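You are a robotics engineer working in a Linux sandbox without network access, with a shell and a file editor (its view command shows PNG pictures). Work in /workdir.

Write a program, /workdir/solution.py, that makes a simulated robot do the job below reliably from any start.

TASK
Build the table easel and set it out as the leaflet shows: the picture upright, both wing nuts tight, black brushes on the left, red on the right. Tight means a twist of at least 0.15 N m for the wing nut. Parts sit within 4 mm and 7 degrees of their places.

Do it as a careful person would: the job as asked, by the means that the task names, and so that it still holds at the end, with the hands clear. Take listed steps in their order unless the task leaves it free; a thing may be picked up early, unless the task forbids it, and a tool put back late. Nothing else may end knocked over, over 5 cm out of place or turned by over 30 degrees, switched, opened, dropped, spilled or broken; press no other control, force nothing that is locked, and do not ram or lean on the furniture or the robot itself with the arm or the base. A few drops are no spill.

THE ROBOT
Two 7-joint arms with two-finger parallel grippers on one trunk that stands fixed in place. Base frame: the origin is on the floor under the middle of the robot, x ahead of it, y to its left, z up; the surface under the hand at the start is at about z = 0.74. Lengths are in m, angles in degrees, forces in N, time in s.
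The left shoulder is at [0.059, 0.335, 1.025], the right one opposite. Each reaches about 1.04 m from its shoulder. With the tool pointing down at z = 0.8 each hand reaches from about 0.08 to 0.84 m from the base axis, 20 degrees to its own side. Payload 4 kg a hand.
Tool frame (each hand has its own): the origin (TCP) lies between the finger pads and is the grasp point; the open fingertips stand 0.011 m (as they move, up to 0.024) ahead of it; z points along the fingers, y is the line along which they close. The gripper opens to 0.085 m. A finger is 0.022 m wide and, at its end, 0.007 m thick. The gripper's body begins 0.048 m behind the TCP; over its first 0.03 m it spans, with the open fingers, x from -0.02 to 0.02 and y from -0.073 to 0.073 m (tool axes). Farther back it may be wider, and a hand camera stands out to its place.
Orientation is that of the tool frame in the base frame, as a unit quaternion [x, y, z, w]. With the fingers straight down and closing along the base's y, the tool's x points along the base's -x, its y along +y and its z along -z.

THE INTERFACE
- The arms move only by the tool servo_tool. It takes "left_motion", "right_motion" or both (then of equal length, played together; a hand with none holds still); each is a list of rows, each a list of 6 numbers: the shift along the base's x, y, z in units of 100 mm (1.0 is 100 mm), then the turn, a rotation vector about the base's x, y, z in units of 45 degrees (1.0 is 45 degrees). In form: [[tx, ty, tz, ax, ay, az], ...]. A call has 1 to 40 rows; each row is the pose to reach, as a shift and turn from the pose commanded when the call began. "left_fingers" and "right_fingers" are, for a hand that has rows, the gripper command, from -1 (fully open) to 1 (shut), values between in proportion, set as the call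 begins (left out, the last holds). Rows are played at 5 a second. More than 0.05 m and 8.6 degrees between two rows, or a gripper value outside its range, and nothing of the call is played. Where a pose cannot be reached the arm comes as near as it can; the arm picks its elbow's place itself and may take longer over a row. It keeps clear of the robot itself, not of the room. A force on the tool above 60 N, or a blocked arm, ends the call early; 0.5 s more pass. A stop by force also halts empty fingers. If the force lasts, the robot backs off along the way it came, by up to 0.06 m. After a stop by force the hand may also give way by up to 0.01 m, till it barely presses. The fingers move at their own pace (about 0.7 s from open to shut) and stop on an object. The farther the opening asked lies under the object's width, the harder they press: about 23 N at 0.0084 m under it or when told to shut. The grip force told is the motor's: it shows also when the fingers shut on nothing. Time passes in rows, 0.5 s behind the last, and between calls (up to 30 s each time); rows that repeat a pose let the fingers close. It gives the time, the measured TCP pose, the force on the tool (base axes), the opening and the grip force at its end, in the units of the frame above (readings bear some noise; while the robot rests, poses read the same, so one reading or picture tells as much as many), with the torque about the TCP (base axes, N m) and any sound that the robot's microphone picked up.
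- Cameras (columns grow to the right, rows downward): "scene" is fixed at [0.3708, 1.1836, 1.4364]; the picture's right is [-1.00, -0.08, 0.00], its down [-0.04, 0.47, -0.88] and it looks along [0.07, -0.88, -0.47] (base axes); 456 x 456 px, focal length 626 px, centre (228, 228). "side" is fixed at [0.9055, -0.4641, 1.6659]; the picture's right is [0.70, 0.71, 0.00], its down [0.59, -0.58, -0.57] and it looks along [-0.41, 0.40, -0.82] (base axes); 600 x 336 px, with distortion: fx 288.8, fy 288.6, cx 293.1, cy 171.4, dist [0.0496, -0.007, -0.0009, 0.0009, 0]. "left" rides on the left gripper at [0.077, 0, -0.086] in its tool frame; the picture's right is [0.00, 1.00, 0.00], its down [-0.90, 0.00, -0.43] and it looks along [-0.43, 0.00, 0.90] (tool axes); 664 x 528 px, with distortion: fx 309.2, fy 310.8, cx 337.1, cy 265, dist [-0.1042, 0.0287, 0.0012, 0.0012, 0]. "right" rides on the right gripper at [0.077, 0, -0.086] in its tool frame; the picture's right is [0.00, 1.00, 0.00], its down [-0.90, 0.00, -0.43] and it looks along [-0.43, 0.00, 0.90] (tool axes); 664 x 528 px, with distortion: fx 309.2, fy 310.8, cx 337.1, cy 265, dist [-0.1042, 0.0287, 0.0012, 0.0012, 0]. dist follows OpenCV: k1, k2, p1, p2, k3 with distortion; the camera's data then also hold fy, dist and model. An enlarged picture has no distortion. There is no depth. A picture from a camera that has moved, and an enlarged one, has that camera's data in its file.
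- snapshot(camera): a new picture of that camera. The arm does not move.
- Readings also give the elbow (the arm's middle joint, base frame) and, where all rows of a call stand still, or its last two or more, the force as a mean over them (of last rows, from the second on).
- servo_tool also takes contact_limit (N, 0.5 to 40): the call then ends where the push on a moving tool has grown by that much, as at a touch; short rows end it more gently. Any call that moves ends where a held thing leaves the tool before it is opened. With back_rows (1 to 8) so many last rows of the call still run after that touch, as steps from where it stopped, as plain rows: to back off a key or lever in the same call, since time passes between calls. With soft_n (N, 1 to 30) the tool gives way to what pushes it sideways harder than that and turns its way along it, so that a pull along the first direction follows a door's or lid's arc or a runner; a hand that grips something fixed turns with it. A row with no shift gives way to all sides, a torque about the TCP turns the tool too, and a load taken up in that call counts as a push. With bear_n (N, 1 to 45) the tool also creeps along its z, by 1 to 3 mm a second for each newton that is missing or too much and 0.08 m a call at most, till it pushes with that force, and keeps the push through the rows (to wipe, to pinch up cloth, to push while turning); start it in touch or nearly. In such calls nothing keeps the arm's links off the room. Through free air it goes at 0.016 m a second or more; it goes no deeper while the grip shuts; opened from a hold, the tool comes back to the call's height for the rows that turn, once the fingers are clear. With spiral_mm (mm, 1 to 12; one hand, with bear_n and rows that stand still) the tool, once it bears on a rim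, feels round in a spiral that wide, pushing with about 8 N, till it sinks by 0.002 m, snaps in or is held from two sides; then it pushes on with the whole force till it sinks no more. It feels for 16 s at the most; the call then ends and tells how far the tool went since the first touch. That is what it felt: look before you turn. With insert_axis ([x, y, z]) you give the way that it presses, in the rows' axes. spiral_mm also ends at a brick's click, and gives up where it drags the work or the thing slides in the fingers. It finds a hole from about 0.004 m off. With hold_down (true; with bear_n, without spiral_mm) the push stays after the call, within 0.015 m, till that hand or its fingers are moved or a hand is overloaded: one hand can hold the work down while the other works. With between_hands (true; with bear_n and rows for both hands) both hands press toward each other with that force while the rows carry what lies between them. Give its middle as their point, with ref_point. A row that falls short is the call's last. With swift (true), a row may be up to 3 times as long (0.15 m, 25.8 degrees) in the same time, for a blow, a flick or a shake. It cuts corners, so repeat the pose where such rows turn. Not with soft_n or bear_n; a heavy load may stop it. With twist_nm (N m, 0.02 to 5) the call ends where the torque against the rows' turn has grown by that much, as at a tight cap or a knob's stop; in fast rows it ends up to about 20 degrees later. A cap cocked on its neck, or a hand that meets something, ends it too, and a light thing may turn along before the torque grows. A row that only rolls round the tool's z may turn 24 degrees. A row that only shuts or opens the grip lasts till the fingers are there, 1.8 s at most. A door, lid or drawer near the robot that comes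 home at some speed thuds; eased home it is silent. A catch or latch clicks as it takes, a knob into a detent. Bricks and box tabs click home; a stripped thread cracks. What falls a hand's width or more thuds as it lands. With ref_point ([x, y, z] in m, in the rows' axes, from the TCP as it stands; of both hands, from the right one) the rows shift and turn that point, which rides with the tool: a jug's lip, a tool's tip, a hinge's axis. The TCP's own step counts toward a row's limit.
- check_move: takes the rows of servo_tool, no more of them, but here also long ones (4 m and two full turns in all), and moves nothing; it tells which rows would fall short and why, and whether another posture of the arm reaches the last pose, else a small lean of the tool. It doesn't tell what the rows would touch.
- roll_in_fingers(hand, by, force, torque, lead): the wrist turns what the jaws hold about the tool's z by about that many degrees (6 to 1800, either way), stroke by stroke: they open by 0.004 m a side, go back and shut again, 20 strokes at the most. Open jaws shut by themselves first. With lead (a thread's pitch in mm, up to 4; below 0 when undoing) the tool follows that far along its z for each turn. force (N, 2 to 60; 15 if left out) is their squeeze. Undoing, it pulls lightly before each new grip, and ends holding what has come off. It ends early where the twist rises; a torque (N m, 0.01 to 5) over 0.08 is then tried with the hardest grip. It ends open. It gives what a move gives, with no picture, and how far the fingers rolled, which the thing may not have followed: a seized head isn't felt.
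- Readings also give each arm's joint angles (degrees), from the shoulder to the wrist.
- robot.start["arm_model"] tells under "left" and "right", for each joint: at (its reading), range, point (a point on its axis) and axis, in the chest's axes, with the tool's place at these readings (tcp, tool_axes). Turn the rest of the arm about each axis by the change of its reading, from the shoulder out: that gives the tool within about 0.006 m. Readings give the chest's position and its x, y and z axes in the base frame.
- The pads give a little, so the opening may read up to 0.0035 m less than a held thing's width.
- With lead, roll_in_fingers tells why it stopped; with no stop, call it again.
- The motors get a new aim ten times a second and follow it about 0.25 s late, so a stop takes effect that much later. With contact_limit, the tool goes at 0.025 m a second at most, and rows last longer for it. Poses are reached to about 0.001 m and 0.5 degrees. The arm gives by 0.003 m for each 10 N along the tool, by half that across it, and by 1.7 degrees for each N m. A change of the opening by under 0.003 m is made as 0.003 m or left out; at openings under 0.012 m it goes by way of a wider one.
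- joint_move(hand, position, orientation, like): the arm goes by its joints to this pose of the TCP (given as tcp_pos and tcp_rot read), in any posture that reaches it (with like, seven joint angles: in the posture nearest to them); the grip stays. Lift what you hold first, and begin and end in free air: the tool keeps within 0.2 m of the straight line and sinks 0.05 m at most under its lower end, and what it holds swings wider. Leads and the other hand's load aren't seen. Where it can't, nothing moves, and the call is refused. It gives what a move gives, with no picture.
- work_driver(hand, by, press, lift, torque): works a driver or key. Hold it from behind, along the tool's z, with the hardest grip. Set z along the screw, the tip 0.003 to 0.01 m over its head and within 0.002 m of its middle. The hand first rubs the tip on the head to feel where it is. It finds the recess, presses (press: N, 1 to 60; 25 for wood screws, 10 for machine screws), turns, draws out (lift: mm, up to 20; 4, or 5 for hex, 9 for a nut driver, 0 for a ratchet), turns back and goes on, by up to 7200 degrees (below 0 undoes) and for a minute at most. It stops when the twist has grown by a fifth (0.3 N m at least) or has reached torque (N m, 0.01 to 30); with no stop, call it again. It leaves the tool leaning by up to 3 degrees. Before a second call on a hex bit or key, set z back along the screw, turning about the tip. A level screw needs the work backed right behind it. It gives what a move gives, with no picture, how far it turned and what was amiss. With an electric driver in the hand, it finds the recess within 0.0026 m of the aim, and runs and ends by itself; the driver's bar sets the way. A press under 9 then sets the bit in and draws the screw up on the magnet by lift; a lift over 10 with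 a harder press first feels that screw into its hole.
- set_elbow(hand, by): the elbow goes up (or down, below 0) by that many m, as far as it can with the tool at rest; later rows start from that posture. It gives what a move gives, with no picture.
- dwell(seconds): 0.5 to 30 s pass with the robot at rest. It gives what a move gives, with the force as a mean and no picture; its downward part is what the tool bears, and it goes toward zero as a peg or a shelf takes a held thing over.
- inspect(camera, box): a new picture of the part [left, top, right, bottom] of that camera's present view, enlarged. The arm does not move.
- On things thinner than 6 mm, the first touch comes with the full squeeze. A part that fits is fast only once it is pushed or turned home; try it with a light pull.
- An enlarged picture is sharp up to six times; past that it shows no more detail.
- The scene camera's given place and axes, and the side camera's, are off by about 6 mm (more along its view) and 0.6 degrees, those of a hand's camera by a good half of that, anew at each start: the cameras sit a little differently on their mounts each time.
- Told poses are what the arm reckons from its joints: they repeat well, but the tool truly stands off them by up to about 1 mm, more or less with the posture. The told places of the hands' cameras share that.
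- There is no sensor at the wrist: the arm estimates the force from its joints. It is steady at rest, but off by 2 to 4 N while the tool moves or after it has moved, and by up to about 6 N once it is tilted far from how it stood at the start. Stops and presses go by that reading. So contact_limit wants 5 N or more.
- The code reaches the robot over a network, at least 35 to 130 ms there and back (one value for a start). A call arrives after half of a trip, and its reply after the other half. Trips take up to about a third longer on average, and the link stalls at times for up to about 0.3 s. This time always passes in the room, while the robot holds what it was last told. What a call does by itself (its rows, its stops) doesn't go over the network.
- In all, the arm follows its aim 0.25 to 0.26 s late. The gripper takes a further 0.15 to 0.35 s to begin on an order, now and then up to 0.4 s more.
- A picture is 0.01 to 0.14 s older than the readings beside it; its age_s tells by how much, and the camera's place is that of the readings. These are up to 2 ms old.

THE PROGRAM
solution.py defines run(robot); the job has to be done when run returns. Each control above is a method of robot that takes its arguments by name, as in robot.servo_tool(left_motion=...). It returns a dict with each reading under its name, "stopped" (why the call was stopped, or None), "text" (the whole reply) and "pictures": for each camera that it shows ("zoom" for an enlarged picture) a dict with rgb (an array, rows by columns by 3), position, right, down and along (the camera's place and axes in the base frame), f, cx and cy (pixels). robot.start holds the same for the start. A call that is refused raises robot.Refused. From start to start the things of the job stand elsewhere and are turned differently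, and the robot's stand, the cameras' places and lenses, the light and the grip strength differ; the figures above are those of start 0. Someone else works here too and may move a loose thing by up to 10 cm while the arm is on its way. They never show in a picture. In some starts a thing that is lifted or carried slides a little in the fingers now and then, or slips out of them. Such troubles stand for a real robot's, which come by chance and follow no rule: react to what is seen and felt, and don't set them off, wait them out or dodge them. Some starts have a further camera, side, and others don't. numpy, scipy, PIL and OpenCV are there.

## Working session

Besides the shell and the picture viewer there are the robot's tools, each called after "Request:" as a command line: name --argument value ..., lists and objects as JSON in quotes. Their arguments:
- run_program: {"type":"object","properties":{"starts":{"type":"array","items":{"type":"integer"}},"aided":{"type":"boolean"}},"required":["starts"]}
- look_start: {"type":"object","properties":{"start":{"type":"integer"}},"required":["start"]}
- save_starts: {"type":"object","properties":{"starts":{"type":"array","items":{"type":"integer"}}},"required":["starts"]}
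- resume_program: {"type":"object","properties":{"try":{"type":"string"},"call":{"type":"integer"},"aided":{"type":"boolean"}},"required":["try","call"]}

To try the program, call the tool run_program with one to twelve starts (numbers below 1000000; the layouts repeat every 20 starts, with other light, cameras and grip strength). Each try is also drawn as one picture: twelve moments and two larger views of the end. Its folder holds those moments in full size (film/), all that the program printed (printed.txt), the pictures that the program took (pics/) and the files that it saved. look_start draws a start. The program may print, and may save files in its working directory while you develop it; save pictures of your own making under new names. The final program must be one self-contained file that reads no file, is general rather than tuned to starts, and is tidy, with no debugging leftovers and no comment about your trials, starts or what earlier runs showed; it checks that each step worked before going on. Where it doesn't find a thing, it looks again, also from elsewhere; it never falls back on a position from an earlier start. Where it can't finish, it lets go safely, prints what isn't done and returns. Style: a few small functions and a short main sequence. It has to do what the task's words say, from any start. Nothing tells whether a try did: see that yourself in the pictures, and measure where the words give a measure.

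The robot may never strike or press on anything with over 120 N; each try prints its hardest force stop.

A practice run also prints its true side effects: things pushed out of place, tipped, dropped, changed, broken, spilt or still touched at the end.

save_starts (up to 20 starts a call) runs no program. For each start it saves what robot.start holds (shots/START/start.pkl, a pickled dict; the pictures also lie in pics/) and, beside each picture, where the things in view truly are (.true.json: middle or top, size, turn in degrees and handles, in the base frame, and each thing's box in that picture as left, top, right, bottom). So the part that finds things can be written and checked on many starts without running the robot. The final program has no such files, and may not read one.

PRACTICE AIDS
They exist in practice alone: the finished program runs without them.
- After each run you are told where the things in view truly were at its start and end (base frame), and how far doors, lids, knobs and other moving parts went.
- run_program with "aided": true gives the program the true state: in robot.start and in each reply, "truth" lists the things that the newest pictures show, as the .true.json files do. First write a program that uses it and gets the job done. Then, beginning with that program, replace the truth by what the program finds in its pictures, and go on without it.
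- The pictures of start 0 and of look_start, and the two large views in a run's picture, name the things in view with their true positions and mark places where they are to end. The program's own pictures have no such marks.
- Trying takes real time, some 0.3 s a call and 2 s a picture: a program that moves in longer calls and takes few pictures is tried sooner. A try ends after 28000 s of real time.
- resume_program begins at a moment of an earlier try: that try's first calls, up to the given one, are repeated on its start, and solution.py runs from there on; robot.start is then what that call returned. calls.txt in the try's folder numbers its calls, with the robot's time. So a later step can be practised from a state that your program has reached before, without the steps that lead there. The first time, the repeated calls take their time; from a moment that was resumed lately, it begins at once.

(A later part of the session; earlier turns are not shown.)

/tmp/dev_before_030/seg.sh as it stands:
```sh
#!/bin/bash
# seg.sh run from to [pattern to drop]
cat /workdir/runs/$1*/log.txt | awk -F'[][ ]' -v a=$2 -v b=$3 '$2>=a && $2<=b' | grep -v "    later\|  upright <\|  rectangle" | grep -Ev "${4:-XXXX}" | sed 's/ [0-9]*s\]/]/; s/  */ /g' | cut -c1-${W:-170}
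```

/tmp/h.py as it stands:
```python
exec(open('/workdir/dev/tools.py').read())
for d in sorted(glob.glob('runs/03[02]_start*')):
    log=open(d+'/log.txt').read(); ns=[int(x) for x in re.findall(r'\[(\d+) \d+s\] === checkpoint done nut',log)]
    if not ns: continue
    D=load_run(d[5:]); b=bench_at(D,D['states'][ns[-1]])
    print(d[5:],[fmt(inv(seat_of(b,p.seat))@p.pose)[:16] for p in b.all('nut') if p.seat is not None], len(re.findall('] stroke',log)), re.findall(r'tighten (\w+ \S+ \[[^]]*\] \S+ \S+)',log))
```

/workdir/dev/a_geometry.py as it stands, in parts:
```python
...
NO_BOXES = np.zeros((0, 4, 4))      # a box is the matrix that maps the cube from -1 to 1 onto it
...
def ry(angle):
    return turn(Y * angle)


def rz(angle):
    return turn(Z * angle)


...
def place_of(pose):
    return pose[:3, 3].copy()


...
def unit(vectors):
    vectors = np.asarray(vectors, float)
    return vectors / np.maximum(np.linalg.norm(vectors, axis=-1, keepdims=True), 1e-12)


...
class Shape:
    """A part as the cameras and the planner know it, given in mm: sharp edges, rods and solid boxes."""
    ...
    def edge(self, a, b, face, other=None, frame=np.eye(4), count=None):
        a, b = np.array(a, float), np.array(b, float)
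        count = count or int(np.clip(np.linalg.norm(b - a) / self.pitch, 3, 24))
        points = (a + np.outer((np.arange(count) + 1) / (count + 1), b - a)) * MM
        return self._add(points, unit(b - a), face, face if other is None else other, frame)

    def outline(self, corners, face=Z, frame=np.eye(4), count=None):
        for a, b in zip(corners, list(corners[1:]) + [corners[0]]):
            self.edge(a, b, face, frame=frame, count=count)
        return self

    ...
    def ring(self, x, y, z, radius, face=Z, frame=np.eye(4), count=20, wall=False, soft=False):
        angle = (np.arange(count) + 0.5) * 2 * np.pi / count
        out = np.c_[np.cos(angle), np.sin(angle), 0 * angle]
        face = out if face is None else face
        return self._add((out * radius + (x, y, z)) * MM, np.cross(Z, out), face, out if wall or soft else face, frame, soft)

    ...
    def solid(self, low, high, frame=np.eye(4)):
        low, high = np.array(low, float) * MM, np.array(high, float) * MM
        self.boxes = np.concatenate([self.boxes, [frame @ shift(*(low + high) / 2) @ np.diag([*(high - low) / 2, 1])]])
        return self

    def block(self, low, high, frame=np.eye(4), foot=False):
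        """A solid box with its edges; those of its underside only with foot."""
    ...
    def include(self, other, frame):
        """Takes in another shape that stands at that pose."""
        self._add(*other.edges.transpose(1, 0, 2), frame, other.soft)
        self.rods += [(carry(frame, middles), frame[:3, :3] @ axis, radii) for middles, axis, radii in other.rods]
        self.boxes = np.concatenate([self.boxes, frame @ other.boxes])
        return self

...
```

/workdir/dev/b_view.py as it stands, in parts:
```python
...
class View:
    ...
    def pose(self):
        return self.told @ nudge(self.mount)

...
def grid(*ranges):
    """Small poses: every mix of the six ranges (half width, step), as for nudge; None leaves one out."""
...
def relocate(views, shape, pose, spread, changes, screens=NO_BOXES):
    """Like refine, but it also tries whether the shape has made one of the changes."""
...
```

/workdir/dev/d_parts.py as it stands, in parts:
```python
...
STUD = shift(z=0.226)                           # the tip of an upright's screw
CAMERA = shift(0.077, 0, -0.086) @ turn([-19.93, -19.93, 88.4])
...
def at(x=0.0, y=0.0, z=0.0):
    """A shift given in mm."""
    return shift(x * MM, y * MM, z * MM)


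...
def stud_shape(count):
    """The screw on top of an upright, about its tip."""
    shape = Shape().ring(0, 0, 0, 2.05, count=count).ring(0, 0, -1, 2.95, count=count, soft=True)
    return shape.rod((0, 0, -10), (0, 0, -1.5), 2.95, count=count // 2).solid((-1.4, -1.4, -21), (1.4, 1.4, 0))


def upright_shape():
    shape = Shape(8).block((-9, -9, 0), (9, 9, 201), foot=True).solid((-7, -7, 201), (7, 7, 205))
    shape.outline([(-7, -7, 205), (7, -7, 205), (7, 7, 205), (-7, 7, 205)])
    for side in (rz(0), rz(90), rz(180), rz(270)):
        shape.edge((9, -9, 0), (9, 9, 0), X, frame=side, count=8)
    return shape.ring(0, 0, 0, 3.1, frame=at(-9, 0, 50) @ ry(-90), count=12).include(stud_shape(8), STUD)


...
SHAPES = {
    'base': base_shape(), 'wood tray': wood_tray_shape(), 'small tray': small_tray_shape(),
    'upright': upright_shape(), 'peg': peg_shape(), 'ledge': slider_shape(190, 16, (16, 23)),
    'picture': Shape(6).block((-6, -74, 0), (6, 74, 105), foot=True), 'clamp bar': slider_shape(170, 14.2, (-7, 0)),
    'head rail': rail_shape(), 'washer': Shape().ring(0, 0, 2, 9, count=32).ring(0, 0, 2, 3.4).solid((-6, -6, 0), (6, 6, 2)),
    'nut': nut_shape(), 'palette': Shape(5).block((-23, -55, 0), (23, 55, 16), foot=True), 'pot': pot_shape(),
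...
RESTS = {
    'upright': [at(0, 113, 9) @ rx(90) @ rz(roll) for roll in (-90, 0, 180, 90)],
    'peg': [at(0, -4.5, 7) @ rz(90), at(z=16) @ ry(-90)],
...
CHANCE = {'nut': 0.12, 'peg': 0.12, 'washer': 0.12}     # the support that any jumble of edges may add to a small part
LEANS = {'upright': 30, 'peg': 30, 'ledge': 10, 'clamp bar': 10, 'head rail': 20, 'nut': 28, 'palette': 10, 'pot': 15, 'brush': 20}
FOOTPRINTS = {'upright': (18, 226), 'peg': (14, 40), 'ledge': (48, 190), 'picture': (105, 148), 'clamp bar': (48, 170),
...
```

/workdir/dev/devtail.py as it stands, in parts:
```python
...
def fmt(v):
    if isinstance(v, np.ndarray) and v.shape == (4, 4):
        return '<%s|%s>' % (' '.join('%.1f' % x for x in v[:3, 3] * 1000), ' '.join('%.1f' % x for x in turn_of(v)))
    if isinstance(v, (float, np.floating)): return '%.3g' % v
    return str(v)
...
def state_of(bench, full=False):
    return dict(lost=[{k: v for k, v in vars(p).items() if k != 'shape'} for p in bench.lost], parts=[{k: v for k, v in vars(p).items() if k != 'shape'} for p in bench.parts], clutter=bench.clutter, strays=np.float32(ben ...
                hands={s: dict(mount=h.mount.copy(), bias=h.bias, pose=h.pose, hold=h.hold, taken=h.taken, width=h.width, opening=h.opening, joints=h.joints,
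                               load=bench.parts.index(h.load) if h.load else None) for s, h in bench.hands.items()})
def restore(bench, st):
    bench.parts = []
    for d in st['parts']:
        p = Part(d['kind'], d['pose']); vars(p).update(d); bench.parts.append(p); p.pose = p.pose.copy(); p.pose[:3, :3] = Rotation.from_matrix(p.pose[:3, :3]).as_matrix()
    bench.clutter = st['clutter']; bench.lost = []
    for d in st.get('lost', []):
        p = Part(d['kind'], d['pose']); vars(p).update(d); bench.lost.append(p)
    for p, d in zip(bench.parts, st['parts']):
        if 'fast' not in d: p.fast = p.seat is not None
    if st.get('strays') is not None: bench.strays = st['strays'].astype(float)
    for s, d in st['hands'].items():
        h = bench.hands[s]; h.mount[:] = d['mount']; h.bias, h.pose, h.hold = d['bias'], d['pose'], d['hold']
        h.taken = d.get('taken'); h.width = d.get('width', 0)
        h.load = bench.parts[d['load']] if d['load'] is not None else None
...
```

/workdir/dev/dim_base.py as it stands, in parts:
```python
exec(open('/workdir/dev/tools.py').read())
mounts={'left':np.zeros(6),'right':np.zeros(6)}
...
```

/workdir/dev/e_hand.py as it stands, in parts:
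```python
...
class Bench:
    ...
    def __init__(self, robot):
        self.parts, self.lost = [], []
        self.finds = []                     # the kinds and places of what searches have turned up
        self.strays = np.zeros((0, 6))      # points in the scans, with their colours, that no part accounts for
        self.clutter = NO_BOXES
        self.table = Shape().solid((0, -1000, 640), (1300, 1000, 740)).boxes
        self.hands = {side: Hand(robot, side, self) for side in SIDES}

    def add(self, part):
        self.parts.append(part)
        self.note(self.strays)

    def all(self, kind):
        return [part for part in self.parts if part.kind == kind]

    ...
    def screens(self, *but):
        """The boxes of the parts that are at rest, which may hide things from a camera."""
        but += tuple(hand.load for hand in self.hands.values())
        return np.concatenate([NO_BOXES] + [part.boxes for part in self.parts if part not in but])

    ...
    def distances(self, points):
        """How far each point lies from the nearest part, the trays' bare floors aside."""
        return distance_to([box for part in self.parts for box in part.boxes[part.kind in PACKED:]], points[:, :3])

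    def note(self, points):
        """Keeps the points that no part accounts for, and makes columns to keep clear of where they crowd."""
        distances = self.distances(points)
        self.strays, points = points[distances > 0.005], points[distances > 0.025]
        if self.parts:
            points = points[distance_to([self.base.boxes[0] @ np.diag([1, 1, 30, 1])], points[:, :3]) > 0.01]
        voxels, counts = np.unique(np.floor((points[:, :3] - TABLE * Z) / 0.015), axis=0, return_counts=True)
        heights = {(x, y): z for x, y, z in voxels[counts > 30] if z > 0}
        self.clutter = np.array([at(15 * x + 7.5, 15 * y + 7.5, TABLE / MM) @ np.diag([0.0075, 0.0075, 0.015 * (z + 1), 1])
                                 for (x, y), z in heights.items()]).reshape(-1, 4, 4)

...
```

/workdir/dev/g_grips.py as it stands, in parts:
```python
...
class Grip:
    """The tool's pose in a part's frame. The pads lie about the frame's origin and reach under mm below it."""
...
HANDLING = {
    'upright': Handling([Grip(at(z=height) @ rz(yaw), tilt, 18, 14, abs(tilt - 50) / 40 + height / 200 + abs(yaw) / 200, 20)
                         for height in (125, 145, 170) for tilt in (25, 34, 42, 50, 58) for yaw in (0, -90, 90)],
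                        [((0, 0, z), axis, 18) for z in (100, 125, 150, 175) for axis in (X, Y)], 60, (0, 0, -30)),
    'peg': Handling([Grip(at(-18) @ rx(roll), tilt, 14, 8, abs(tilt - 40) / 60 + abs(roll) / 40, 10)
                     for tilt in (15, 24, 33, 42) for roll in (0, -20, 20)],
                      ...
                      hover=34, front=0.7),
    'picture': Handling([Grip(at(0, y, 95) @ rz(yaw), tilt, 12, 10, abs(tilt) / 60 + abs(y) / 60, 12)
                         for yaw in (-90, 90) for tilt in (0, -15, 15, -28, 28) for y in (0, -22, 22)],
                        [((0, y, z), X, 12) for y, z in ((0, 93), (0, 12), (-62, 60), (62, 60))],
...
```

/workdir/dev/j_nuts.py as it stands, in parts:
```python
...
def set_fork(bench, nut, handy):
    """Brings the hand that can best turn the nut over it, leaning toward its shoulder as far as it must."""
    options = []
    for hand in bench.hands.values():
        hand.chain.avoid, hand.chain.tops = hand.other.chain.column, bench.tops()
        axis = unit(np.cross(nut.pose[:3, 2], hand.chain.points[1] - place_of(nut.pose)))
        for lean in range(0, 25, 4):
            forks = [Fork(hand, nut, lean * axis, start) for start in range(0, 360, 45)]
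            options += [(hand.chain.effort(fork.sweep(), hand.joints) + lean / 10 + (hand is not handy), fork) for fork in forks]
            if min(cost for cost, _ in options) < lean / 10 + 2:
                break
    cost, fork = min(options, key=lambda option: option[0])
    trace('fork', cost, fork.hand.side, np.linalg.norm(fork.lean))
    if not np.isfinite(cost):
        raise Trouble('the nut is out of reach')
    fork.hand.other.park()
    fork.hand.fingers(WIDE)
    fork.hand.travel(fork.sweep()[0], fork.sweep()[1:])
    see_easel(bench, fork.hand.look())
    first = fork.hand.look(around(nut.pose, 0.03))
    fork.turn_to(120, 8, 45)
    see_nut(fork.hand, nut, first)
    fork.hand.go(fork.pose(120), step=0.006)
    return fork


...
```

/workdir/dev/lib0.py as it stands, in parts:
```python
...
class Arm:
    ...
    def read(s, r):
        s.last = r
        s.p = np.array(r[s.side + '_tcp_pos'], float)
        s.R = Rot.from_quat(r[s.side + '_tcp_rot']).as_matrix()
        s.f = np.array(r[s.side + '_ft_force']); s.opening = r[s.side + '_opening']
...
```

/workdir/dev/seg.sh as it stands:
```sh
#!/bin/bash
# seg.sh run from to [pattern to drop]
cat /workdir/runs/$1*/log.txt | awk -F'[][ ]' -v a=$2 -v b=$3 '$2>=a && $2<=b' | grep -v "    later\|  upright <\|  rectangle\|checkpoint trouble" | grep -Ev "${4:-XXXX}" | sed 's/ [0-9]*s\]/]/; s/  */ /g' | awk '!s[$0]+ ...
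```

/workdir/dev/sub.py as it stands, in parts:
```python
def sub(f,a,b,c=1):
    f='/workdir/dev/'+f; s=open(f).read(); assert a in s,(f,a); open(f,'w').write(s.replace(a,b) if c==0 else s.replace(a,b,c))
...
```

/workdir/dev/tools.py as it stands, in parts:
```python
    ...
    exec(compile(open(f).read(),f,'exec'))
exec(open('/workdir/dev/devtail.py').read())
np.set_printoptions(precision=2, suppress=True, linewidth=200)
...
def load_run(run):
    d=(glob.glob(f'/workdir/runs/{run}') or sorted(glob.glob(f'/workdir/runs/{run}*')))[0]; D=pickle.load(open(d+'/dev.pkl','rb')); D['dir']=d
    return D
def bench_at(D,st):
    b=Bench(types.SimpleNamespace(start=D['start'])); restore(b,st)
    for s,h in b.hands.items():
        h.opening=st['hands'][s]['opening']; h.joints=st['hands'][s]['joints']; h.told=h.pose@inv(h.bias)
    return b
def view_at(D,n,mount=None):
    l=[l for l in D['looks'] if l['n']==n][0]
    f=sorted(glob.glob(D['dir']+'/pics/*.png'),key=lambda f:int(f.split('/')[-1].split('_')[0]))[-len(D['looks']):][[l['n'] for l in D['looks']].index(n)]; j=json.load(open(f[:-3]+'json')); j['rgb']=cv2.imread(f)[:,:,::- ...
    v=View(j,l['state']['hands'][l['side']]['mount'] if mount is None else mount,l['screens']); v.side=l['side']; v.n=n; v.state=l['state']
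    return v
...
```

View /tmp/a.png

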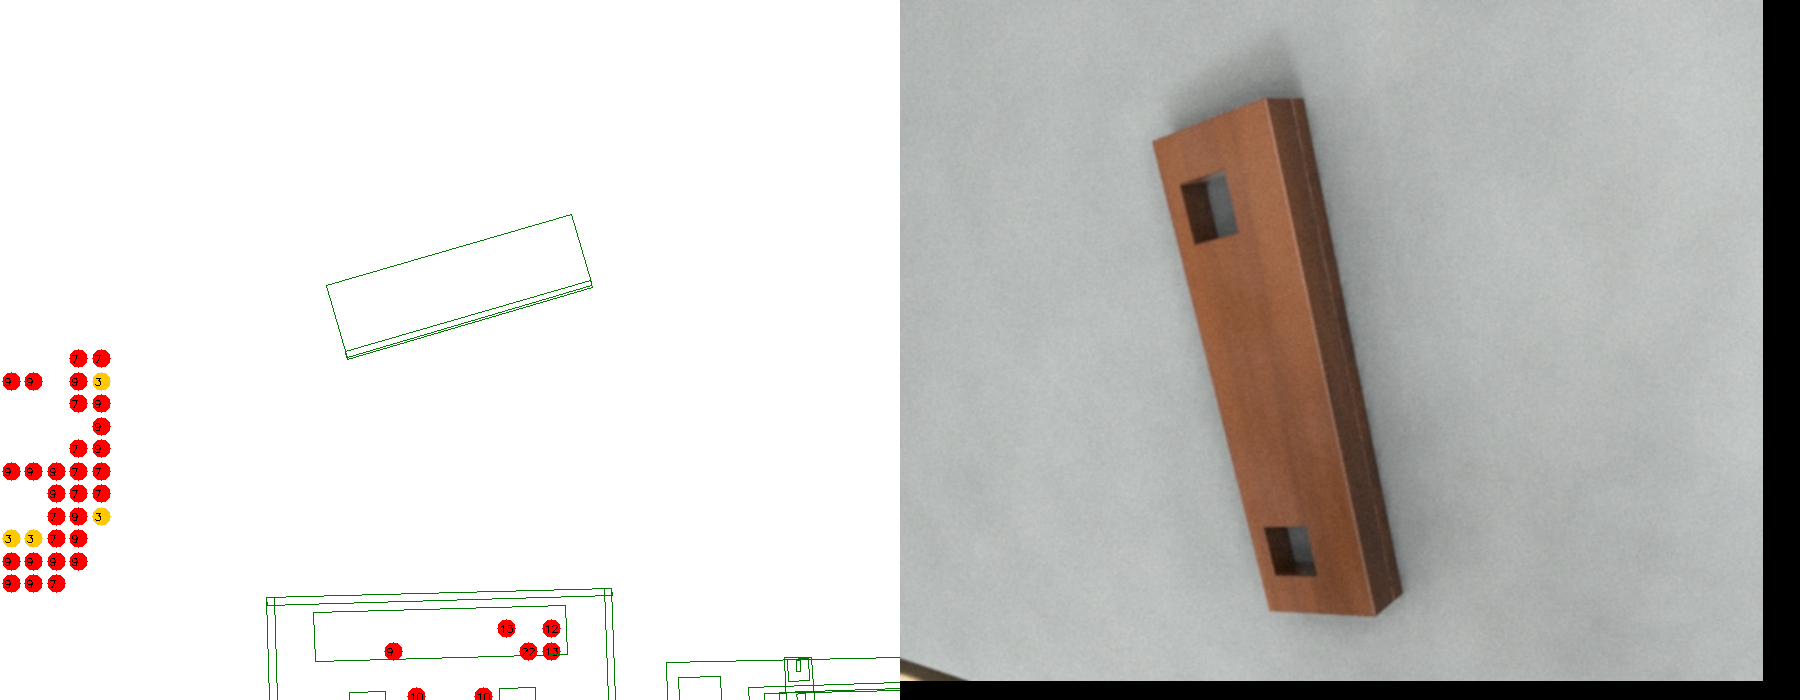

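View /workdir/runs/035_start77/film.png

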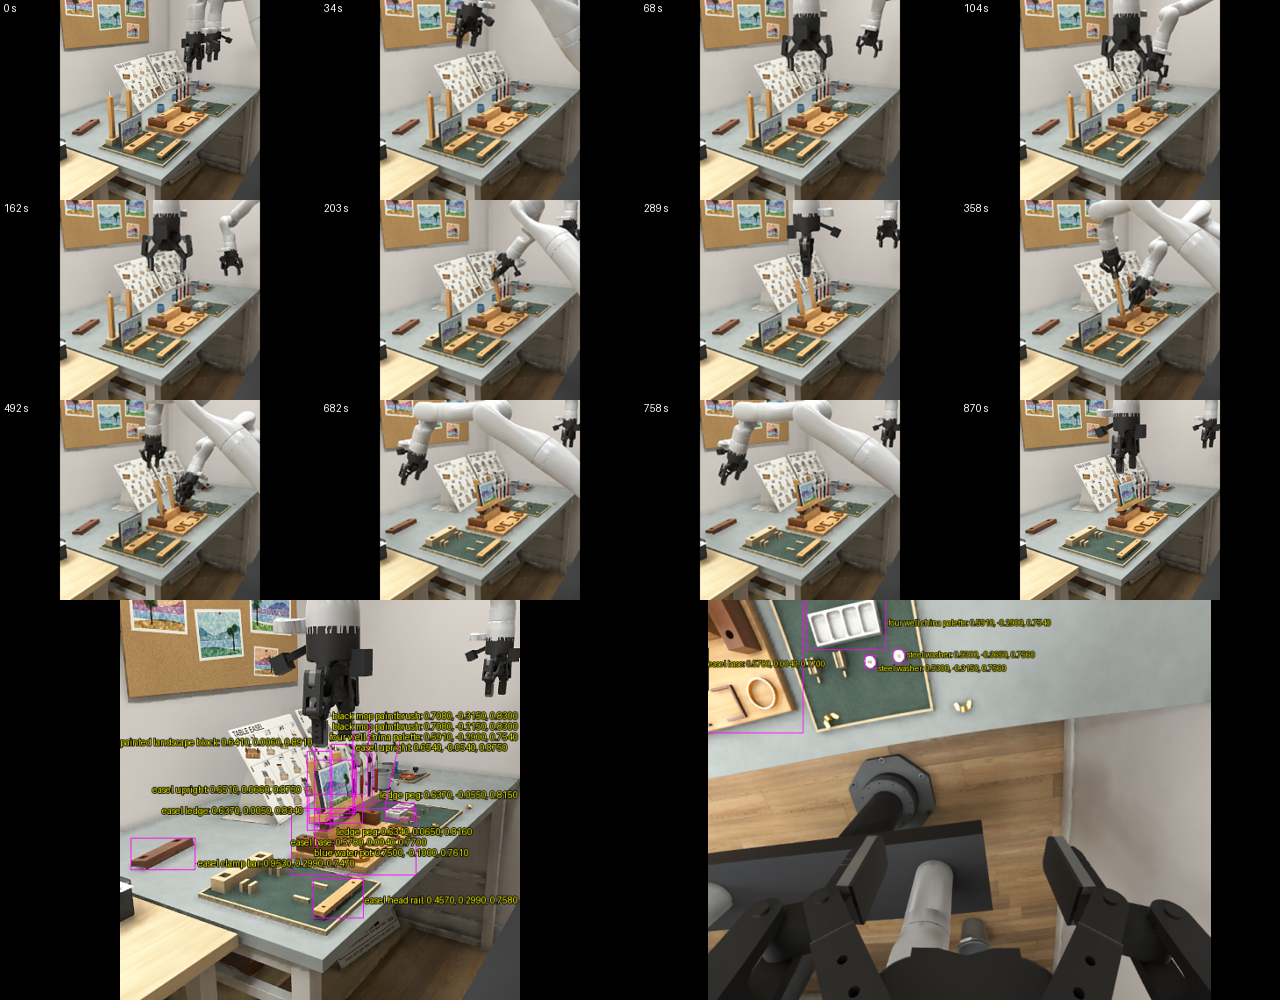

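```bash
cd /workdir && cat > /tmp/d4.py <<'E'
exec(open('/workdir/dev/tools.py').read())
def up(ch,w=7,top=4,tw=7):
    shape = Shape(8).block((-9, -9, ch), (9, 9, 205-top), foot=True).solid((-w, -w, 0), (w, w, ch)).solid((-tw, -tw, 205-top), (tw, tw, 205))
    shape.outline([(-tw, -tw, 205), (tw, -tw, 205), (tw, tw, 205), (-tw, tw, 205)])
    for side in (rz(0), rz(90), rz(180), rz(270)):
        shape.edge((9, -9, ch), (9, 9, ch), X, frame=side, count=4).edge((w,-w,0),(w,w,0),-Z,unit((ch,0,w-9)),side,5)
    for side in (rz(0), rz(180)):
        shape.ring(0, 0, 0, 3.1, frame=side@at(-9, 0, 50) @ ry(-90), count=12)
    return shape.include(stud_shape(8), STUD)
D=load_run('035_start76')
V=[]
for n,i,roll in ((199,1,90),(204,1,90),(206,1,90),(252,1,0),(259,1,0),(261,1,0),(293,1,0),(300,1,0),(302,1,0),(343,1,0),(133,0,0),(138,0,0),(168,0,0),(170,0,0),(184,0,0)):
    v=view_at(D,n); later=[l for l in D['looks'] if l['n']>n][0]
    b=bench_at(D,v.state); us=b.all('upright')
    h=b.hands[v.side]; p=h.load or min(us,key=lambda u:np.linalg.norm(u.middle-place_of(h.pose)))
    V.append((v,p.pose@rz(roll),b.screens(p)))
for name,s in [('old',SHAPES['upright'])]+[((c,w,t),up(c,w,t)) for c,w,t in ((4,7,4),(5,7,4),(6,7,4),(7,7,4),(6,6.5,4),(6,7.5,4),(6,7,5),(6,7,6))]:
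    r=[relocate([v],s,P,(2,2,2,.5,.5,1),grid(None,None,(8,1)),sc)[1] for v,P,sc in V]; print(name,np.array(r),np.mean(r).round(3))
E
python3 /tmp/d4.py
```

```text
old [0.82 0.75 0.86 0.95 0.78 0.91 0.95 0.85 0.87 0.93 0.93 0.96 0.99 0.99 0.95] 0.898
(4, 7, 4) [0.84 0.8  0.74 0.93 0.83 0.92 0.74 0.72 0.72 0.98 0.91 0.89 0.88 0.89 0.91] 0.847
(5, 7, 4) [0.83 0.75 0.75 0.8  0.81 0.92 0.74 0.72 0.72 0.84 0.92 0.83 0.8  0.83 0.91] 0.812
(6, 7, 4) [0.8  0.73 0.75 0.71 0.81 0.9  0.74 0.72 0.66 0.84 0.91 0.83 0.8  0.83 0.93] 0.798
(7, 7, 4) [0.81 0.73 0.75 0.74 0.88 0.9  0.74 0.72 0.7  0.84 0.92 0.83 0.8  0.83 0.95] 0.809
(6, 6.5, 4) [0.84 0.68 0.79 0.77 0.81 0.9  0.74 0.72 0.66 0.91 0.91 0.83 0.8  0.83 0.93] 0.808
(6, 7.5, 4) [0.79 0.75 0.77 0.73 0.81 0.9  0.74 0.72 0.66 0.91 0.91 0.83 0.8  0.83 0.93] 0.805
(6, 7, 5) [0.83 0.76 0.73 0.71 0.84 0.9  0.72 0.7  0.63 0.84 0.91 0.83 0.81 0.81 0.93] 0.797
(6, 7, 6) [0.85 0.77 0.72 0.71 0.83 0.88 0.72 0.74 0.62 0.82 0.9  0.8  0.8  0.8  0.91] 0.791
```

```bash
cd /workdir && cat dev/sub.py && cat > /tmp/e1.py <<'E'
exec(open('/workdir/dev/sub.py').read())
sub('d_parts.py',"""    return shape.ring(0, 0, 0, 3.1, frame=at(-9, 0, 50) @ ry(-90), count=12).include(stud_shape(8), STUD)""",
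"""    for side in (rz(0), rz(180)):
        shape.ring(0, 0, 9, 3.1, frame=at(z=50) @ side @ ry(90), count=12)
    return shape.include(stud_shape(8), STUD)""")
sub('d_parts.py',"for roll in (-90, 0, 180, 90)]","for roll in (-90, 0)]")
sub('d_parts.py',"LEANS = {'upright': 30,","LEANS = {'upright': 20,")
sub('e_hand.py',"""        self.clutter = NO_BOXES
        self.table""","""        self.gaps = np.zeros(0)             # how near to each of them a part has been
        self.clutter = NO_BOXES
        self.table""")
sub('e_hand.py',"self.note(self.strays)","self.note(self.strays, self.gaps)")
sub('e_hand.py',"def note(self, points):","def note(self, points, gaps=np.inf):")
sub('e_hand.py',"""        distances = self.distances(points)
        self.strays, points = points[distances > 0.005], points[distances > 0.025]
""","""        gaps = np.minimum(gaps, self.distances(points))
        self.strays, self.gaps, points = points[gaps > 0.005], gaps[gaps > 0.005], points[gaps > 0.025]
""")
sub('devtail.py',"strays=np.float32(bench.strays) if full else None,","strays=np.float32(bench.strays) if full else None, gaps=np.float32(bench.gaps) if full else None,")
sub('devtail.py',"bench.strays = st['strays'].astype(float)","bench.strays = st['strays'].astype(float); bench.gaps = st['gaps'] if 'gaps' in st else bench.distances(bench.strays)")
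# upright either way round
sub('g_grips.py',"for axis in (X, Y)], 60, (0, 0, -30)),","for axis in (X, Y)], 60, (0, 0, -30),\n                        [rz(0), rz(180)]),")
sub('g_grips.py',"""Grip(at(0, y, 95) @ rz(yaw), tilt, 12, 10, abs(tilt) / 60 + abs(y) / 60, 12)
                         for yaw in (-90, 90) for tilt in (0, -15, 15, -28, 28) for y in (0, -22, 22)],""",
"""Grip(at(z=95) @ rz(yaw) @ at(ahead), tilt, 12, 10, abs(tilt) / 60 + abs(ahead) / 60, 12)
                         for yaw in (-90, 90) for tilt, aheads in ((0, (10, 22, -22)), (-15, (0, 22)), (15, (0, -22)), (-28, (0,)), (28, (0,)))
                         for ahead in aheads],""")
sub('j_nuts.py',"for lean in range(0, 25, 4):","for lean in range(0, 33, 4):")
E
python3 /tmp/e1.py; cat > /tmp/d5.py <<'E'
exec(open('/workdir/dev/tools.py').read())
for g in HANDLING['picture'].grips: print(fmt(g.pose), (place_of(g.pose@CAMERA)*1000).round(), round(g.cost,2))
E
python3 /tmp/d5.py
```

```text
def sub(f,a,b,c=1):
    f='/workdir/dev/'+f; s=open(f).read(); assert a in s,(f,a); open(f,'w').write(s.replace(a,b) if c==0 else s.replace(a,b,c))
def between(f,a,b,new):
    f='/workdir/dev/'+f; s=open(f).read(); i=s.index(a); j=s.index(b,i) if b else len(s); open(f,'w').write(s[:i]+new+s[j:])
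<0.0 -10.0 109.3|127.3 127.3 -0.0> [ -0.  67. 195.] 0.17
<0.0 -22.0 109.3|127.3 127.3 -0.0> [ -0.  55. 195.] 0.37
<-0.0 22.0 109.3|127.3 127.3 -0.0> [ -0.  99. 195.] 0.37
<0.0 -4.4 111.3|-119.3 -119.3 -15.7> [ -0.  48. 214.] 0.25
<0.0 -26.4 111.3|-119.3 -119.3 -15.7> [ -0.  26. 214.] 0.62
<-0.0 4.4 111.3|119.3 119.3 -15.7> [ -0. 101. 174.] 0.25
<-0.0 26.4 111.3|119.3 119.3 -15.7> [ -0. 123. 174.] 0.62
<0.0 -8.4 111.6|-111.6 -111.6 -27.8> [ -0.  19. 224.] 0.47
<-0.0 8.4 111.6|111.6 111.6 -27.8> [ -0. 117. 151.] 0.47
<0.0 10.0 109.3|-127.3 127.3 0.0> [ -0. -67. 195.] 0.17
<0.0 22.0 109.3|-127.3 127.3 0.0> [ -0. -55. 195.] 0.37
<-0.0 -22.0 109.3|-127.3 127.3 0.0> [ -0. -99. 195.] 0.37
<0.0 4.4 111.3|119.3 -119.3 15.7> [ -0. -48. 214.] 0.25
<0.0 26.4 111.3|119.3 -119.3 15.7> [ -0. -26. 214.] 0.62
<-0.0 -4.4 111.3|-119.3 119.3 15.7> [  -0. -101.  174.] 0.25
<-0.0 -26.4 111.3|-119.3 119.3 15.7> [  -0. -123.  174.] 0.62
<0.0 8.4 111.6|111.6 -111.6 27.8> [ -0. -19. 224.] 0.47
<-0.0 -8.4 111.6|-111.6 111.6 27.8> [  -0. -117.  151.] 0.47
```

```bash
cd /workdir && cat > /tmp/d6.py <<'E'
import re,glob,numpy as np,collections
R=collections.defaultdict(list)
for f in glob.glob('/workdir/runs/03[25]*/log.txt'):
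    for m in re.finditer(r'\] (seated2?) ([a-z ]+) <(.*)\|(.*)> ([\d.]+)',open(f).read()):
        R[m[2],m[1]].append((np.linalg.norm(list(map(float,m[3].split()))),np.linalg.norm(list(map(float,m[4].split()))),float(m[5])))
for k in sorted(R):
    a=np.array(R[k]); print(k,len(a),'d',np.percentile(a[:,0],[50,90,100]).round(1),'ang',np.percentile(a[:,1],[50,90,100]).round(1),'sup',np.percentile(a[:,2],[0,10,50]).round(2))
E
python3 /tmp/d6.py; dev/seg.sh 035_start72 1225 1365 "creep|group base|feed|lined|aside|peck 0" | cut -c1-140| head -50
```

```text
('brush', 'seated') 88 d [1.1 1.9 2.9] ang [0.6 1.2 2.1] sup [0.15 0.74 0.9 ]
('brush', 'seated2') 15 d [1.4 2.7 3.3] ang [0.8 2.2 2.4] sup [0.21 0.68 0.79]
('clamp bar', 'seated') 14 d [0.6 0.9 1.2] ang [0.8 1.4 1.7] sup [0.78 0.79 0.88]
('clamp bar', 'seated2') 1 d [1.1 1.1 1.1] ang [1.3 1.3 1.3] sup [0.87 0.87 0.87]
('head rail', 'seated') 14 d [0.3 0.4 0.5] ang [0.3 0.5 0.7] sup [0.82 0.83 0.91]
('ledge', 'seated') 17 d [0.6 1.6 2.1] ang [1.9 2.4 2.4] sup [0.6  0.82 0.88]
('ledge', 'seated2') 2 d [1.4 1.6 1.6] ang [2.1 2.5 2.6] sup [0.82 0.83 0.86]
('nut', 'seated2') 1 d [1.5 1.5 1.5] ang [0.2 0.2 0.2] sup [0.16 0.16 0.16]
('palette', 'seated') 22 d [0.8 1.1 1.3] ang [0.4 0.8 1.6] sup [0.   0.71 0.94]
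('palette', 'seated2') 4 d [0.7 1.2 1.3] ang [0.2 0.5 0.6] sup [0.99 0.99 1.  ]
('peg', 'seated') 40 d [0.7 1.  2. ] ang [0.4 0.9 0.9] sup [0.72 0.8  0.88]
('peg', 'seated2') 7 d [0.6 2.1 2.7] ang [0.4 1.1 1.3] sup [0.23 0.35 0.94]
('picture', 'seated') 17 d [1.1 2.  2.1] ang [0.9 1.  1.4] sup [0.54 0.83 0.92]
('picture', 'seated2') 12 d [1.5 2.6 4. ] ang [0.3 0.7 1.2] sup [0.6  0.87 0.92]
('pot', 'seated') 44 d [0.5 0.9 1.3] ang [0.4 0.8 1.1] sup [0.   0.52 0.86]
('pot', 'seated2') 14 d [0.7 1.  1.2] ang [0.6 1.  1.4] sup [0.81 0.89 0.95]
('upright', 'seated') 42 d [0.5 0.9 1.1] ang [0.5 0.8 1.1] sup [0.73 0.85 0.94]
('upright', 'seated2') 1 d [0.1 0.1 0.1] ang [0. 0. 0.] sup [0.91 0.91 0.91]
('washer', 'seated') 28 d [0.2 0.7 1. ] ang [0.1 0.1 0.2] sup [0.27 0.88 0.96]
('washer', 'seated2') 2 d [1.2 1.5 1.5] ang [0.3 0.3 0.3] sup [0.91 0.91 0.92]
[1225] * servo_tool stopped in row 7 (right hand): TOUCH
[1228] group upright 12 inf <-0.0 -0.0 -0.1|-0.0 -0.2 -0.0> 0.554
[1228] seated brush <0.1 0.5 2.0|0.4 -0.0 0.0> 0.869
[1228] === checkpoint done brush
[1228] plan brush 3.1 9 right <-0.0 -0.0 132.3|127.3 127.3 -0.0> <0.0 0.0 0.0|0.0 0.0 90.0>
[1231] group brush 1 inf <-0.5 0.8 -0.0|-0.1 -0.0 -0.0> 0.828
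[1236] gripped 10.8 10.4 [-1.8 -2. 4. ]
[1238] held brush <0.0 0.0 -0.5|0.1 -0.1 -0.0> 0.947
[1239] * servo_tool heard: thud / stopped in row 10 (right hand): the held thing left the tool; the commanded pose is now the measured one
[1239] TROUBLE brush the brush is not where it was
[1255] recognise brush <220.5 -431.1 757.1|75.5 65.7 61.9> [0.59 0.76] [1. 1.] -1.94
[1255] recognise brush <328.2 -448.3 746.1|63.2 -74.2 -77.0> [0.52 0.65] [1. 1.] -2.83
[1267] recognise brush <182.2 -347.1 740.4|0.8 -127.3 -126.5> [0.34 0.44] [1. 1.] -3.56
[1267] recognise brush <182.3 -183.8 739.5|89.7 -0.7 -0.7> [0.33 0.35] [1. 1.] -3.45
[1281] recognise brush <182.1 -567.8 741.8|0.8 -126.9 -126.9> [0.42 0.41] [1. 1.] -1.29
[1281] recognise brush <182.8 -346.7 742.2|87.4 -1.1 -1.2> [0.23 0.31] [1. 1.] -0.714
[1286] recognise brush <667.2 -315.3 750.2|7.9 -121.7 -125.1> [0.46 0.41] [1. 1.] 7.31
[1286] recognise brush <669.0 -190.5 742.8|91.8 -1.7 -1.7> [0.36 0.32] [1. 1.] -5.62
[1286] plan brush 7.27 37 right <-0.0 22.7 78.6|88.4 88.4 -54.6> <0.0 0.0 0.0|0.0 0.0 90.0>
[1294] group brush 1 inf <-1.0 0.8 -0.2|0.0 0.0 0.2> 0.659
[1297] gripped 10.4 10.4 [-2.1 -2.6 3.7]
[1299] held brush <-0.1 -0.6 0.4|0.3 0.1 -0.2> 0.651
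[1301] held brush <0.7 0.5 -0.7|-0.1 0.4 -0.1> 0.636
[1302] group upright 12 inf <0.0 0.1 -0.1|0.1 -0.0 0.1> 0.559
[1303] === checkpoint hover brush
[1307] held brush <-7.6 -0.0 -1.5|-0.2 13.1 0.4> 0.598
[1307] SLID
[1308] group upright 12 inf <0.0 -0.0 0.0|0.0 -0.0 0.0> 0.596
[1309] * servo_tool heard: thud / stopped in row 6 (right hand): the held thing left the tool; the commanded pose is now the measured one
[1309] TROUBLE brush the brush is not where it was
[1321] group upright 12 inf <0.2 0.2 -0.0|0.0 0.0 -0.1> 0.685
[1321] seated2 brush <0.3 -0.5 0.7|-0.2 -0.7 -0.0> 0.207
[1340] recognise brush <618.7 42.4 745.4|61.8 -78.4 -79.6> [1. 0.93] [1. 1.] -1.45
[1340] recognise brush <483.3 75.5 744.3|74.7 58.2 59.1> [0.6 0.52] [1. 1.] 1.31
[1340] plan brush inf 0
[1340] plan brush 8.04 21 left <-0.0 20.6 55.3|69.9 69.9 -68.9> <583.5 -75.8 745.0|0.0 127.3 127.3>
[1343] group brush 1 inf <0.2 0.5 0.4|0.0 0.1 0.1> 0.822
[1348] gripped 10.4 10.4 [ 1. -1. 0.3]
[1350] held brush <0.4 0.1 0.1|-0.0 0.6 0.0> 0.83
[1355] held brush <0.4 0.1 0.1|-0.0 0.7 0.1> 0.773
[1359] === checkpoint set down brush
[1359] plan brush 6.23 100 left <0.0 22.5 84.4|100.8 100.8 -41.8> <0.0 0.0 0.0|0.0 0.0 120.0>
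[1362] group brush 1 inf <-0.6 0.6 0.3|-0.0 -0.0 0.4> 0.893
```

```bash
cd /workdir && dev/seg.sh 035_start73 1125 1275 "creep|group base|feed|lined|aside|peck 0" | cut -c1-140| head -50; dev/seg.sh 035_start78 1085 1140 "creep|group base|feed|lined|aside|peck 0" | cut -c1-140| head -30
```

```text
[1125] held palette <-0.0 -0.1 -0.4|-0.0 -0.1 -0.1> 0.935
[1126] * servo_tool stopped in row 4 (right hand): TOUCH
[1127] * servo_tool stopped in row 6 (right hand): TOUCH
[1130] group upright 12 inf <-0.2 -0.2 -0.2|0.5 -0.5 -0.7> 0.724
[1130] seated palette <-0.2 0.5 0.6|0.4 0.0 0.5> 1
[1130] === checkpoint done palette
[1130] plan pot 1.29 26 right <-1.1 1.9 39.6|84.2 145.9 -9.6> <0.0 0.0 0.0|0.0 0.0 150.0>
[1130] plan pot 2.13 5 right <-2.7 -4.8 40.3|-77.3 133.9 19.3> <0.0 0.0 0.0|0.0 0.0 30.0>
[1133] group pot 1 inf <0.1 0.1 0.3|-0.0 -0.1 0.0> 0.99
[1137] gripped 42.8 44 [-0.9 -1.3 1.7]
[1138] * servo_tool stopped in row 8 (right hand): the held thing left the tool; the commanded pose is now the measured one
[1138] TROUBLE pot the pot is not where it was
[1141] group pot 1 inf <0.2 0.3 0.1|-0.0 0.0 0.0> 0.172
[1151] recognise pot <438.5 -480.9 760.3|-0.2 92.7 0.2> [0.37 0.06] [0.16 0.04] -1.68
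[1151] recognise pot <487.2 -481.4 759.5|-128.3 2.5 123.9> [0.29 0.11] [0.16 0.01] -2.03
[1169] recognise pot <452.4 -499.9 762.7|101.0 41.7 -100.9> [0.85 0.89] [0.77 0.53] 2.56
[1169] recognise pot <422.4 -529.6 762.3|-35.0 84.9 35.1> [0.77 0.82] [0.58 0.73] 2.24
[1169] plan pot 1.75 5 right <-2.7 -4.8 40.3|-77.3 133.9 19.3> <0.0 0.0 0.0|0.0 0.0 30.0>
[1169] plan pot 8.11 66 right <-15.6 0.0 33.6|0.0 134.9 0.0> <0.0 0.0 0.0|0.0 0.0 90.0>
[1172] group pot 1 inf <-0.2 -0.4 -0.5|-0.1 0.0 -0.0> 0.971
[1176] gripped 43.2 44 [-0.1 0.7 1. ]
[1177] * servo_tool stopped in row 8 (right hand): the held thing left the tool; the commanded pose is now the measured one
[1177] TROUBLE pot the pot is not where it was
[1180] group pot 1 inf <0.0 0.0 0.0|0.0 0.0 0.0> 0
[1191] recognise pot <663.8 -523.3 762.3|1.5 90.6 -1.6> [0.06 0.02] [0. 0.] 1.8
[1191] recognise pot <680.6 -527.4 740.0|-3.4 -2.9 90.0> [0.06 0. ] [0. 0.] -1.43
[1204] recognise pot <701.4 -597.4 762.1|19.8 87.3 -20.0> [0.8 0.94] [0.61 0.75] 1.96
[1204] recognise pot <701.4 -597.4 762.1|19.7 87.3 -20.1> [0.82 0.94] [0.61 0.75] 1.98
[1204] plan pot 8.25 66 right <-15.6 0.0 33.6|0.0 134.9 0.0> <0.0 0.0 0.0|0.0 0.0 90.0>
[1204] plan pot inf 0
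[1207] group pot 1 inf <-0.2 -0.3 0.1|-0.0 0.0 -0.1> 0.882
[1211] gripped 42.3 44 [-3. -0.4 2.2]
[1213] held pot <-1.2 -0.1 -0.1|-0.0 0.8 0.0> 0.903
[1215] held pot <-1.2 -0.2 -0.1|-0.0 0.6 0.1> 0.871
[1216] group upright 12 inf <0.0 0.0 0.1|-0.1 -0.1 -0.0> 0.765
[1217] === checkpoint hover pot
[1221] held pot <-1.3 0.1 -0.0|-0.0 0.7 0.0> 0.867
[1222] group upright 12 inf <0.0 0.0 -0.1|-0.1 -0.2 -0.0> 1
[1228] * servo_tool stopped in row 21 (right hand): TOUCH
[1229] * servo_tool stopped in row 5 (right hand): TOUCH
[1231] held pot <-1.0 -0.2 -0.2|-0.0 0.7 0.1> 1
[1232] * servo_tool stopped in row 6 (right hand): TOUCH
[1233] * servo_tool stopped in row 5 (right hand): TOUCH
[1236] group upright 12 inf <0.0 -0.0 -0.1|0.1 -0.3 -0.1> 0.729
[1236] seated pot <-0.1 0.8 -0.1|1.1 -0.1 -0.0> 0.72
[1252] group upright 12 inf <0.0 0.0 0.0|0.0 -0.0 -0.0> 0
[1252] seated2 pot <-0.5 -0.3 0.4|-0.4 0.7 0.0> 0.934
[1252] === checkpoint done pot
[1252] plan pot inf 0
[1252] plan pot 8.48 14 right <-11.9 -0.0 23.1|-110.9 0.0 -141.7> <394.4 -391.1 768.1|-69.3 69.3 69.3>
[1085] twist 20 0.457 4.6 [-0.3 -3.3 5.9]
[1086] twist 25 0.529 4.6 [ 0.4 -3.5 6.4]
[1087] twist 30 0.591 4.6 [-0.1 -3.9 6.6]
[1088] twist 35 0.709 3.8 [-0.1 -4.7 8.2]
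[1089] twist 40 0.699 4.6 [ 0.2 -3.2 7.4]
[1090] twist 45 0.745 4.6 [ 0.2 -2.7 7.9]
[1091] twist 50 0.723 4.9 [ 0.8 -3.3 7.2]
[1092] twist 55 0.766 4.9 [ 1.8 -3.7 5.4]
[1093] twist 60 0.524 4.6 [ 1.8 -3.9 5. ]
[1094] twist 65 0.453 5.3 [ 1.1 -5.2 6.2]
[1095] twist 70 0.362 5.6 [ 1.9 -4.4 6.5]
[1096] twist 75 0.271 5.6 [ 1.4 -5.6 7.2]
[1097] twist 80 0.155 5.3 [ 2.7 -5.7 5.7]
[1098] twist 85 0.0698 0 [ 4.1 -5.5 6.7]
[1098] tighten False 85.1 [0.27 0.16 0.07] 4.9 0
[1102] * servo_tool stopped in row 1 (right hand): the held thing left the tool; the commanded pose is now the measured one
[1103] * servo_tool stopped in row 1 (right hand): the held thing left the tool; the commanded pose is now the measured one
[1111] stroke False 257 16.8 17.1
[1113] nut <-0.1 0.5 0.0|-0.0 -0.0 2.8> 0.44
[1113] TROUBLE nut the nut is not where it should be
[1115] fork 3.48 right 16
[1125] group upright 12 inf <-0.0 -0.0 -0.0|-0.0 -0.0 -0.1> 0.368
[1128] nut <5.0 -1.6 1.0|-0.0 0.0 84.5> 0.963
[1137] stroke False 130 17.1 17.8
[1139] nut <0.8 0.3 0.0|0.0 -0.0 -80.2> 0.957
```

```bash
cd /workdir && dev/seg.sh 035_start78 930 1175 "creep|group base|feed|lined|aside|peck 0|twist|\*" | cut -c1-140| head -60; python3 /tmp/h.py 035 2>&1 | tail -30
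```

```text
[937] stroke False 90.2 17.1 17.5
[939] nut <0.8 0.0 -0.0|-0.0 0.0 -3.1> 0.974
[949] stroke False 206 17.1 17.5
[951] nut <0.2 -0.9 -0.0|0.0 0.0 -2.1> 0.974
[961] stroke False 207 16.4 16.8
[963] nut <-0.0 -0.2 -0.0|-0.0 -0.0 -4.1> 0.965
[973] stroke False 205 16.8 16.8
[975] nut <-0.1 0.2 -0.0|0.0 0.0 -3.4> 0.974
[985] stroke False 206 16.8 17.1
[987] nut <0.2 -0.0 -0.0|-0.0 0.0 -3.5> 0.965
[997] stroke False 206 16.8 17.1
[999] nut <-0.1 -0.1 -0.0|0.0 -0.0 -3.0> 0.965
[1009] stroke False 206 16.8 17.1
[1011] nut <-0.2 0.5 -0.0|-0.0 -0.0 -2.9> 0.974
[1021] stroke False 207 17.1 17.5
[1023] nut <-0.5 0.7 -0.0|0.0 -0.0 -1.8> 0.957
[1033] stroke False 207 17.1 17.5
[1035] nut <-0.1 -0.8 0.0|-0.0 0.0 -1.3> 0.974
[1045] stroke False 208 16.4 16.8
[1047] nut <-0.0 -0.5 -0.0|0.0 -0.0 -3.6> 0.974
[1057] stroke False 205 16.8 16.8
[1059] nut <-0.0 -0.3 -0.0|-0.0 0.0 -3.3> 0.965
[1069] stroke False 205 16.8 17.1
[1071] nut <0.2 -0.9 -0.0|0.0 -0.0 -3.0> 0.965
[1076] stroke prised 58.7 16.8 20.3
[1078] nut <0.5 0.6 -0.0|0.0 0.0 -14.2> 0.976
[1098] tighten False 85.1 [0.27 0.16 0.07] 4.9 0
[1111] stroke False 257 16.8 17.1
[1113] nut <-0.1 0.5 0.0|-0.0 -0.0 2.8> 0.44
[1113] TROUBLE nut the nut is not where it should be
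[1115] fork 3.48 right 16
[1125] group upright 12 inf <-0.0 -0.0 -0.0|-0.0 -0.0 -0.1> 0.368
[1128] nut <5.0 -1.6 1.0|-0.0 0.0 84.5> 0.963
[1137] stroke False 130 17.1 17.8
[1139] nut <0.8 0.3 0.0|0.0 -0.0 -80.2> 0.957
[1149] tighten True 33.5 [0.39 0.57 0.71] 14.3 15
[1151] === checkpoint done nut
[1151] plan palette 0.971 2 right <0.0 0.0 24.4|-127.3 127.3 0.0> <0.0 0.0 0.0|0.0 0.0 0.0>
[1157] group palette 1 inf <-0.2 -0.5 0.2|0.0 -0.0 0.1> 1
[1162] gripped 45.8 46 [ 0.1 -2.1 1.4]
[1164] held palette <-0.1 -0.0 0.1|-0.0 0.0 -0.2> 0.909
[1166] held palette <-0.2 -0.1 0.3|0.0 -0.2 -0.1> 0.909
[1167] group upright 12 inf <0.1 -0.0 -0.0|0.0 -0.0 0.1> 0.797
[1168] === checkpoint hover palette
[1172] held palette <-0.2 0.0 0.4|-0.0 -0.3 -0.1> 0.935
[1173] group upright 12 inf <0.2 -0.1 -0.2|-0.0 -0.2 -0.3> 1
Traceback (most recent call last):
  File "/tmp/h.py", line 5, in <module>
    D=load_run(d[5:]); b=bench_at(D,D['states'][ns[-1]])
  File "<string>", line 93, in load_run
FileNotFoundError: [Errno 2] No such file or directory: '/workdir/runs/030_start32/dev.pkl'
```

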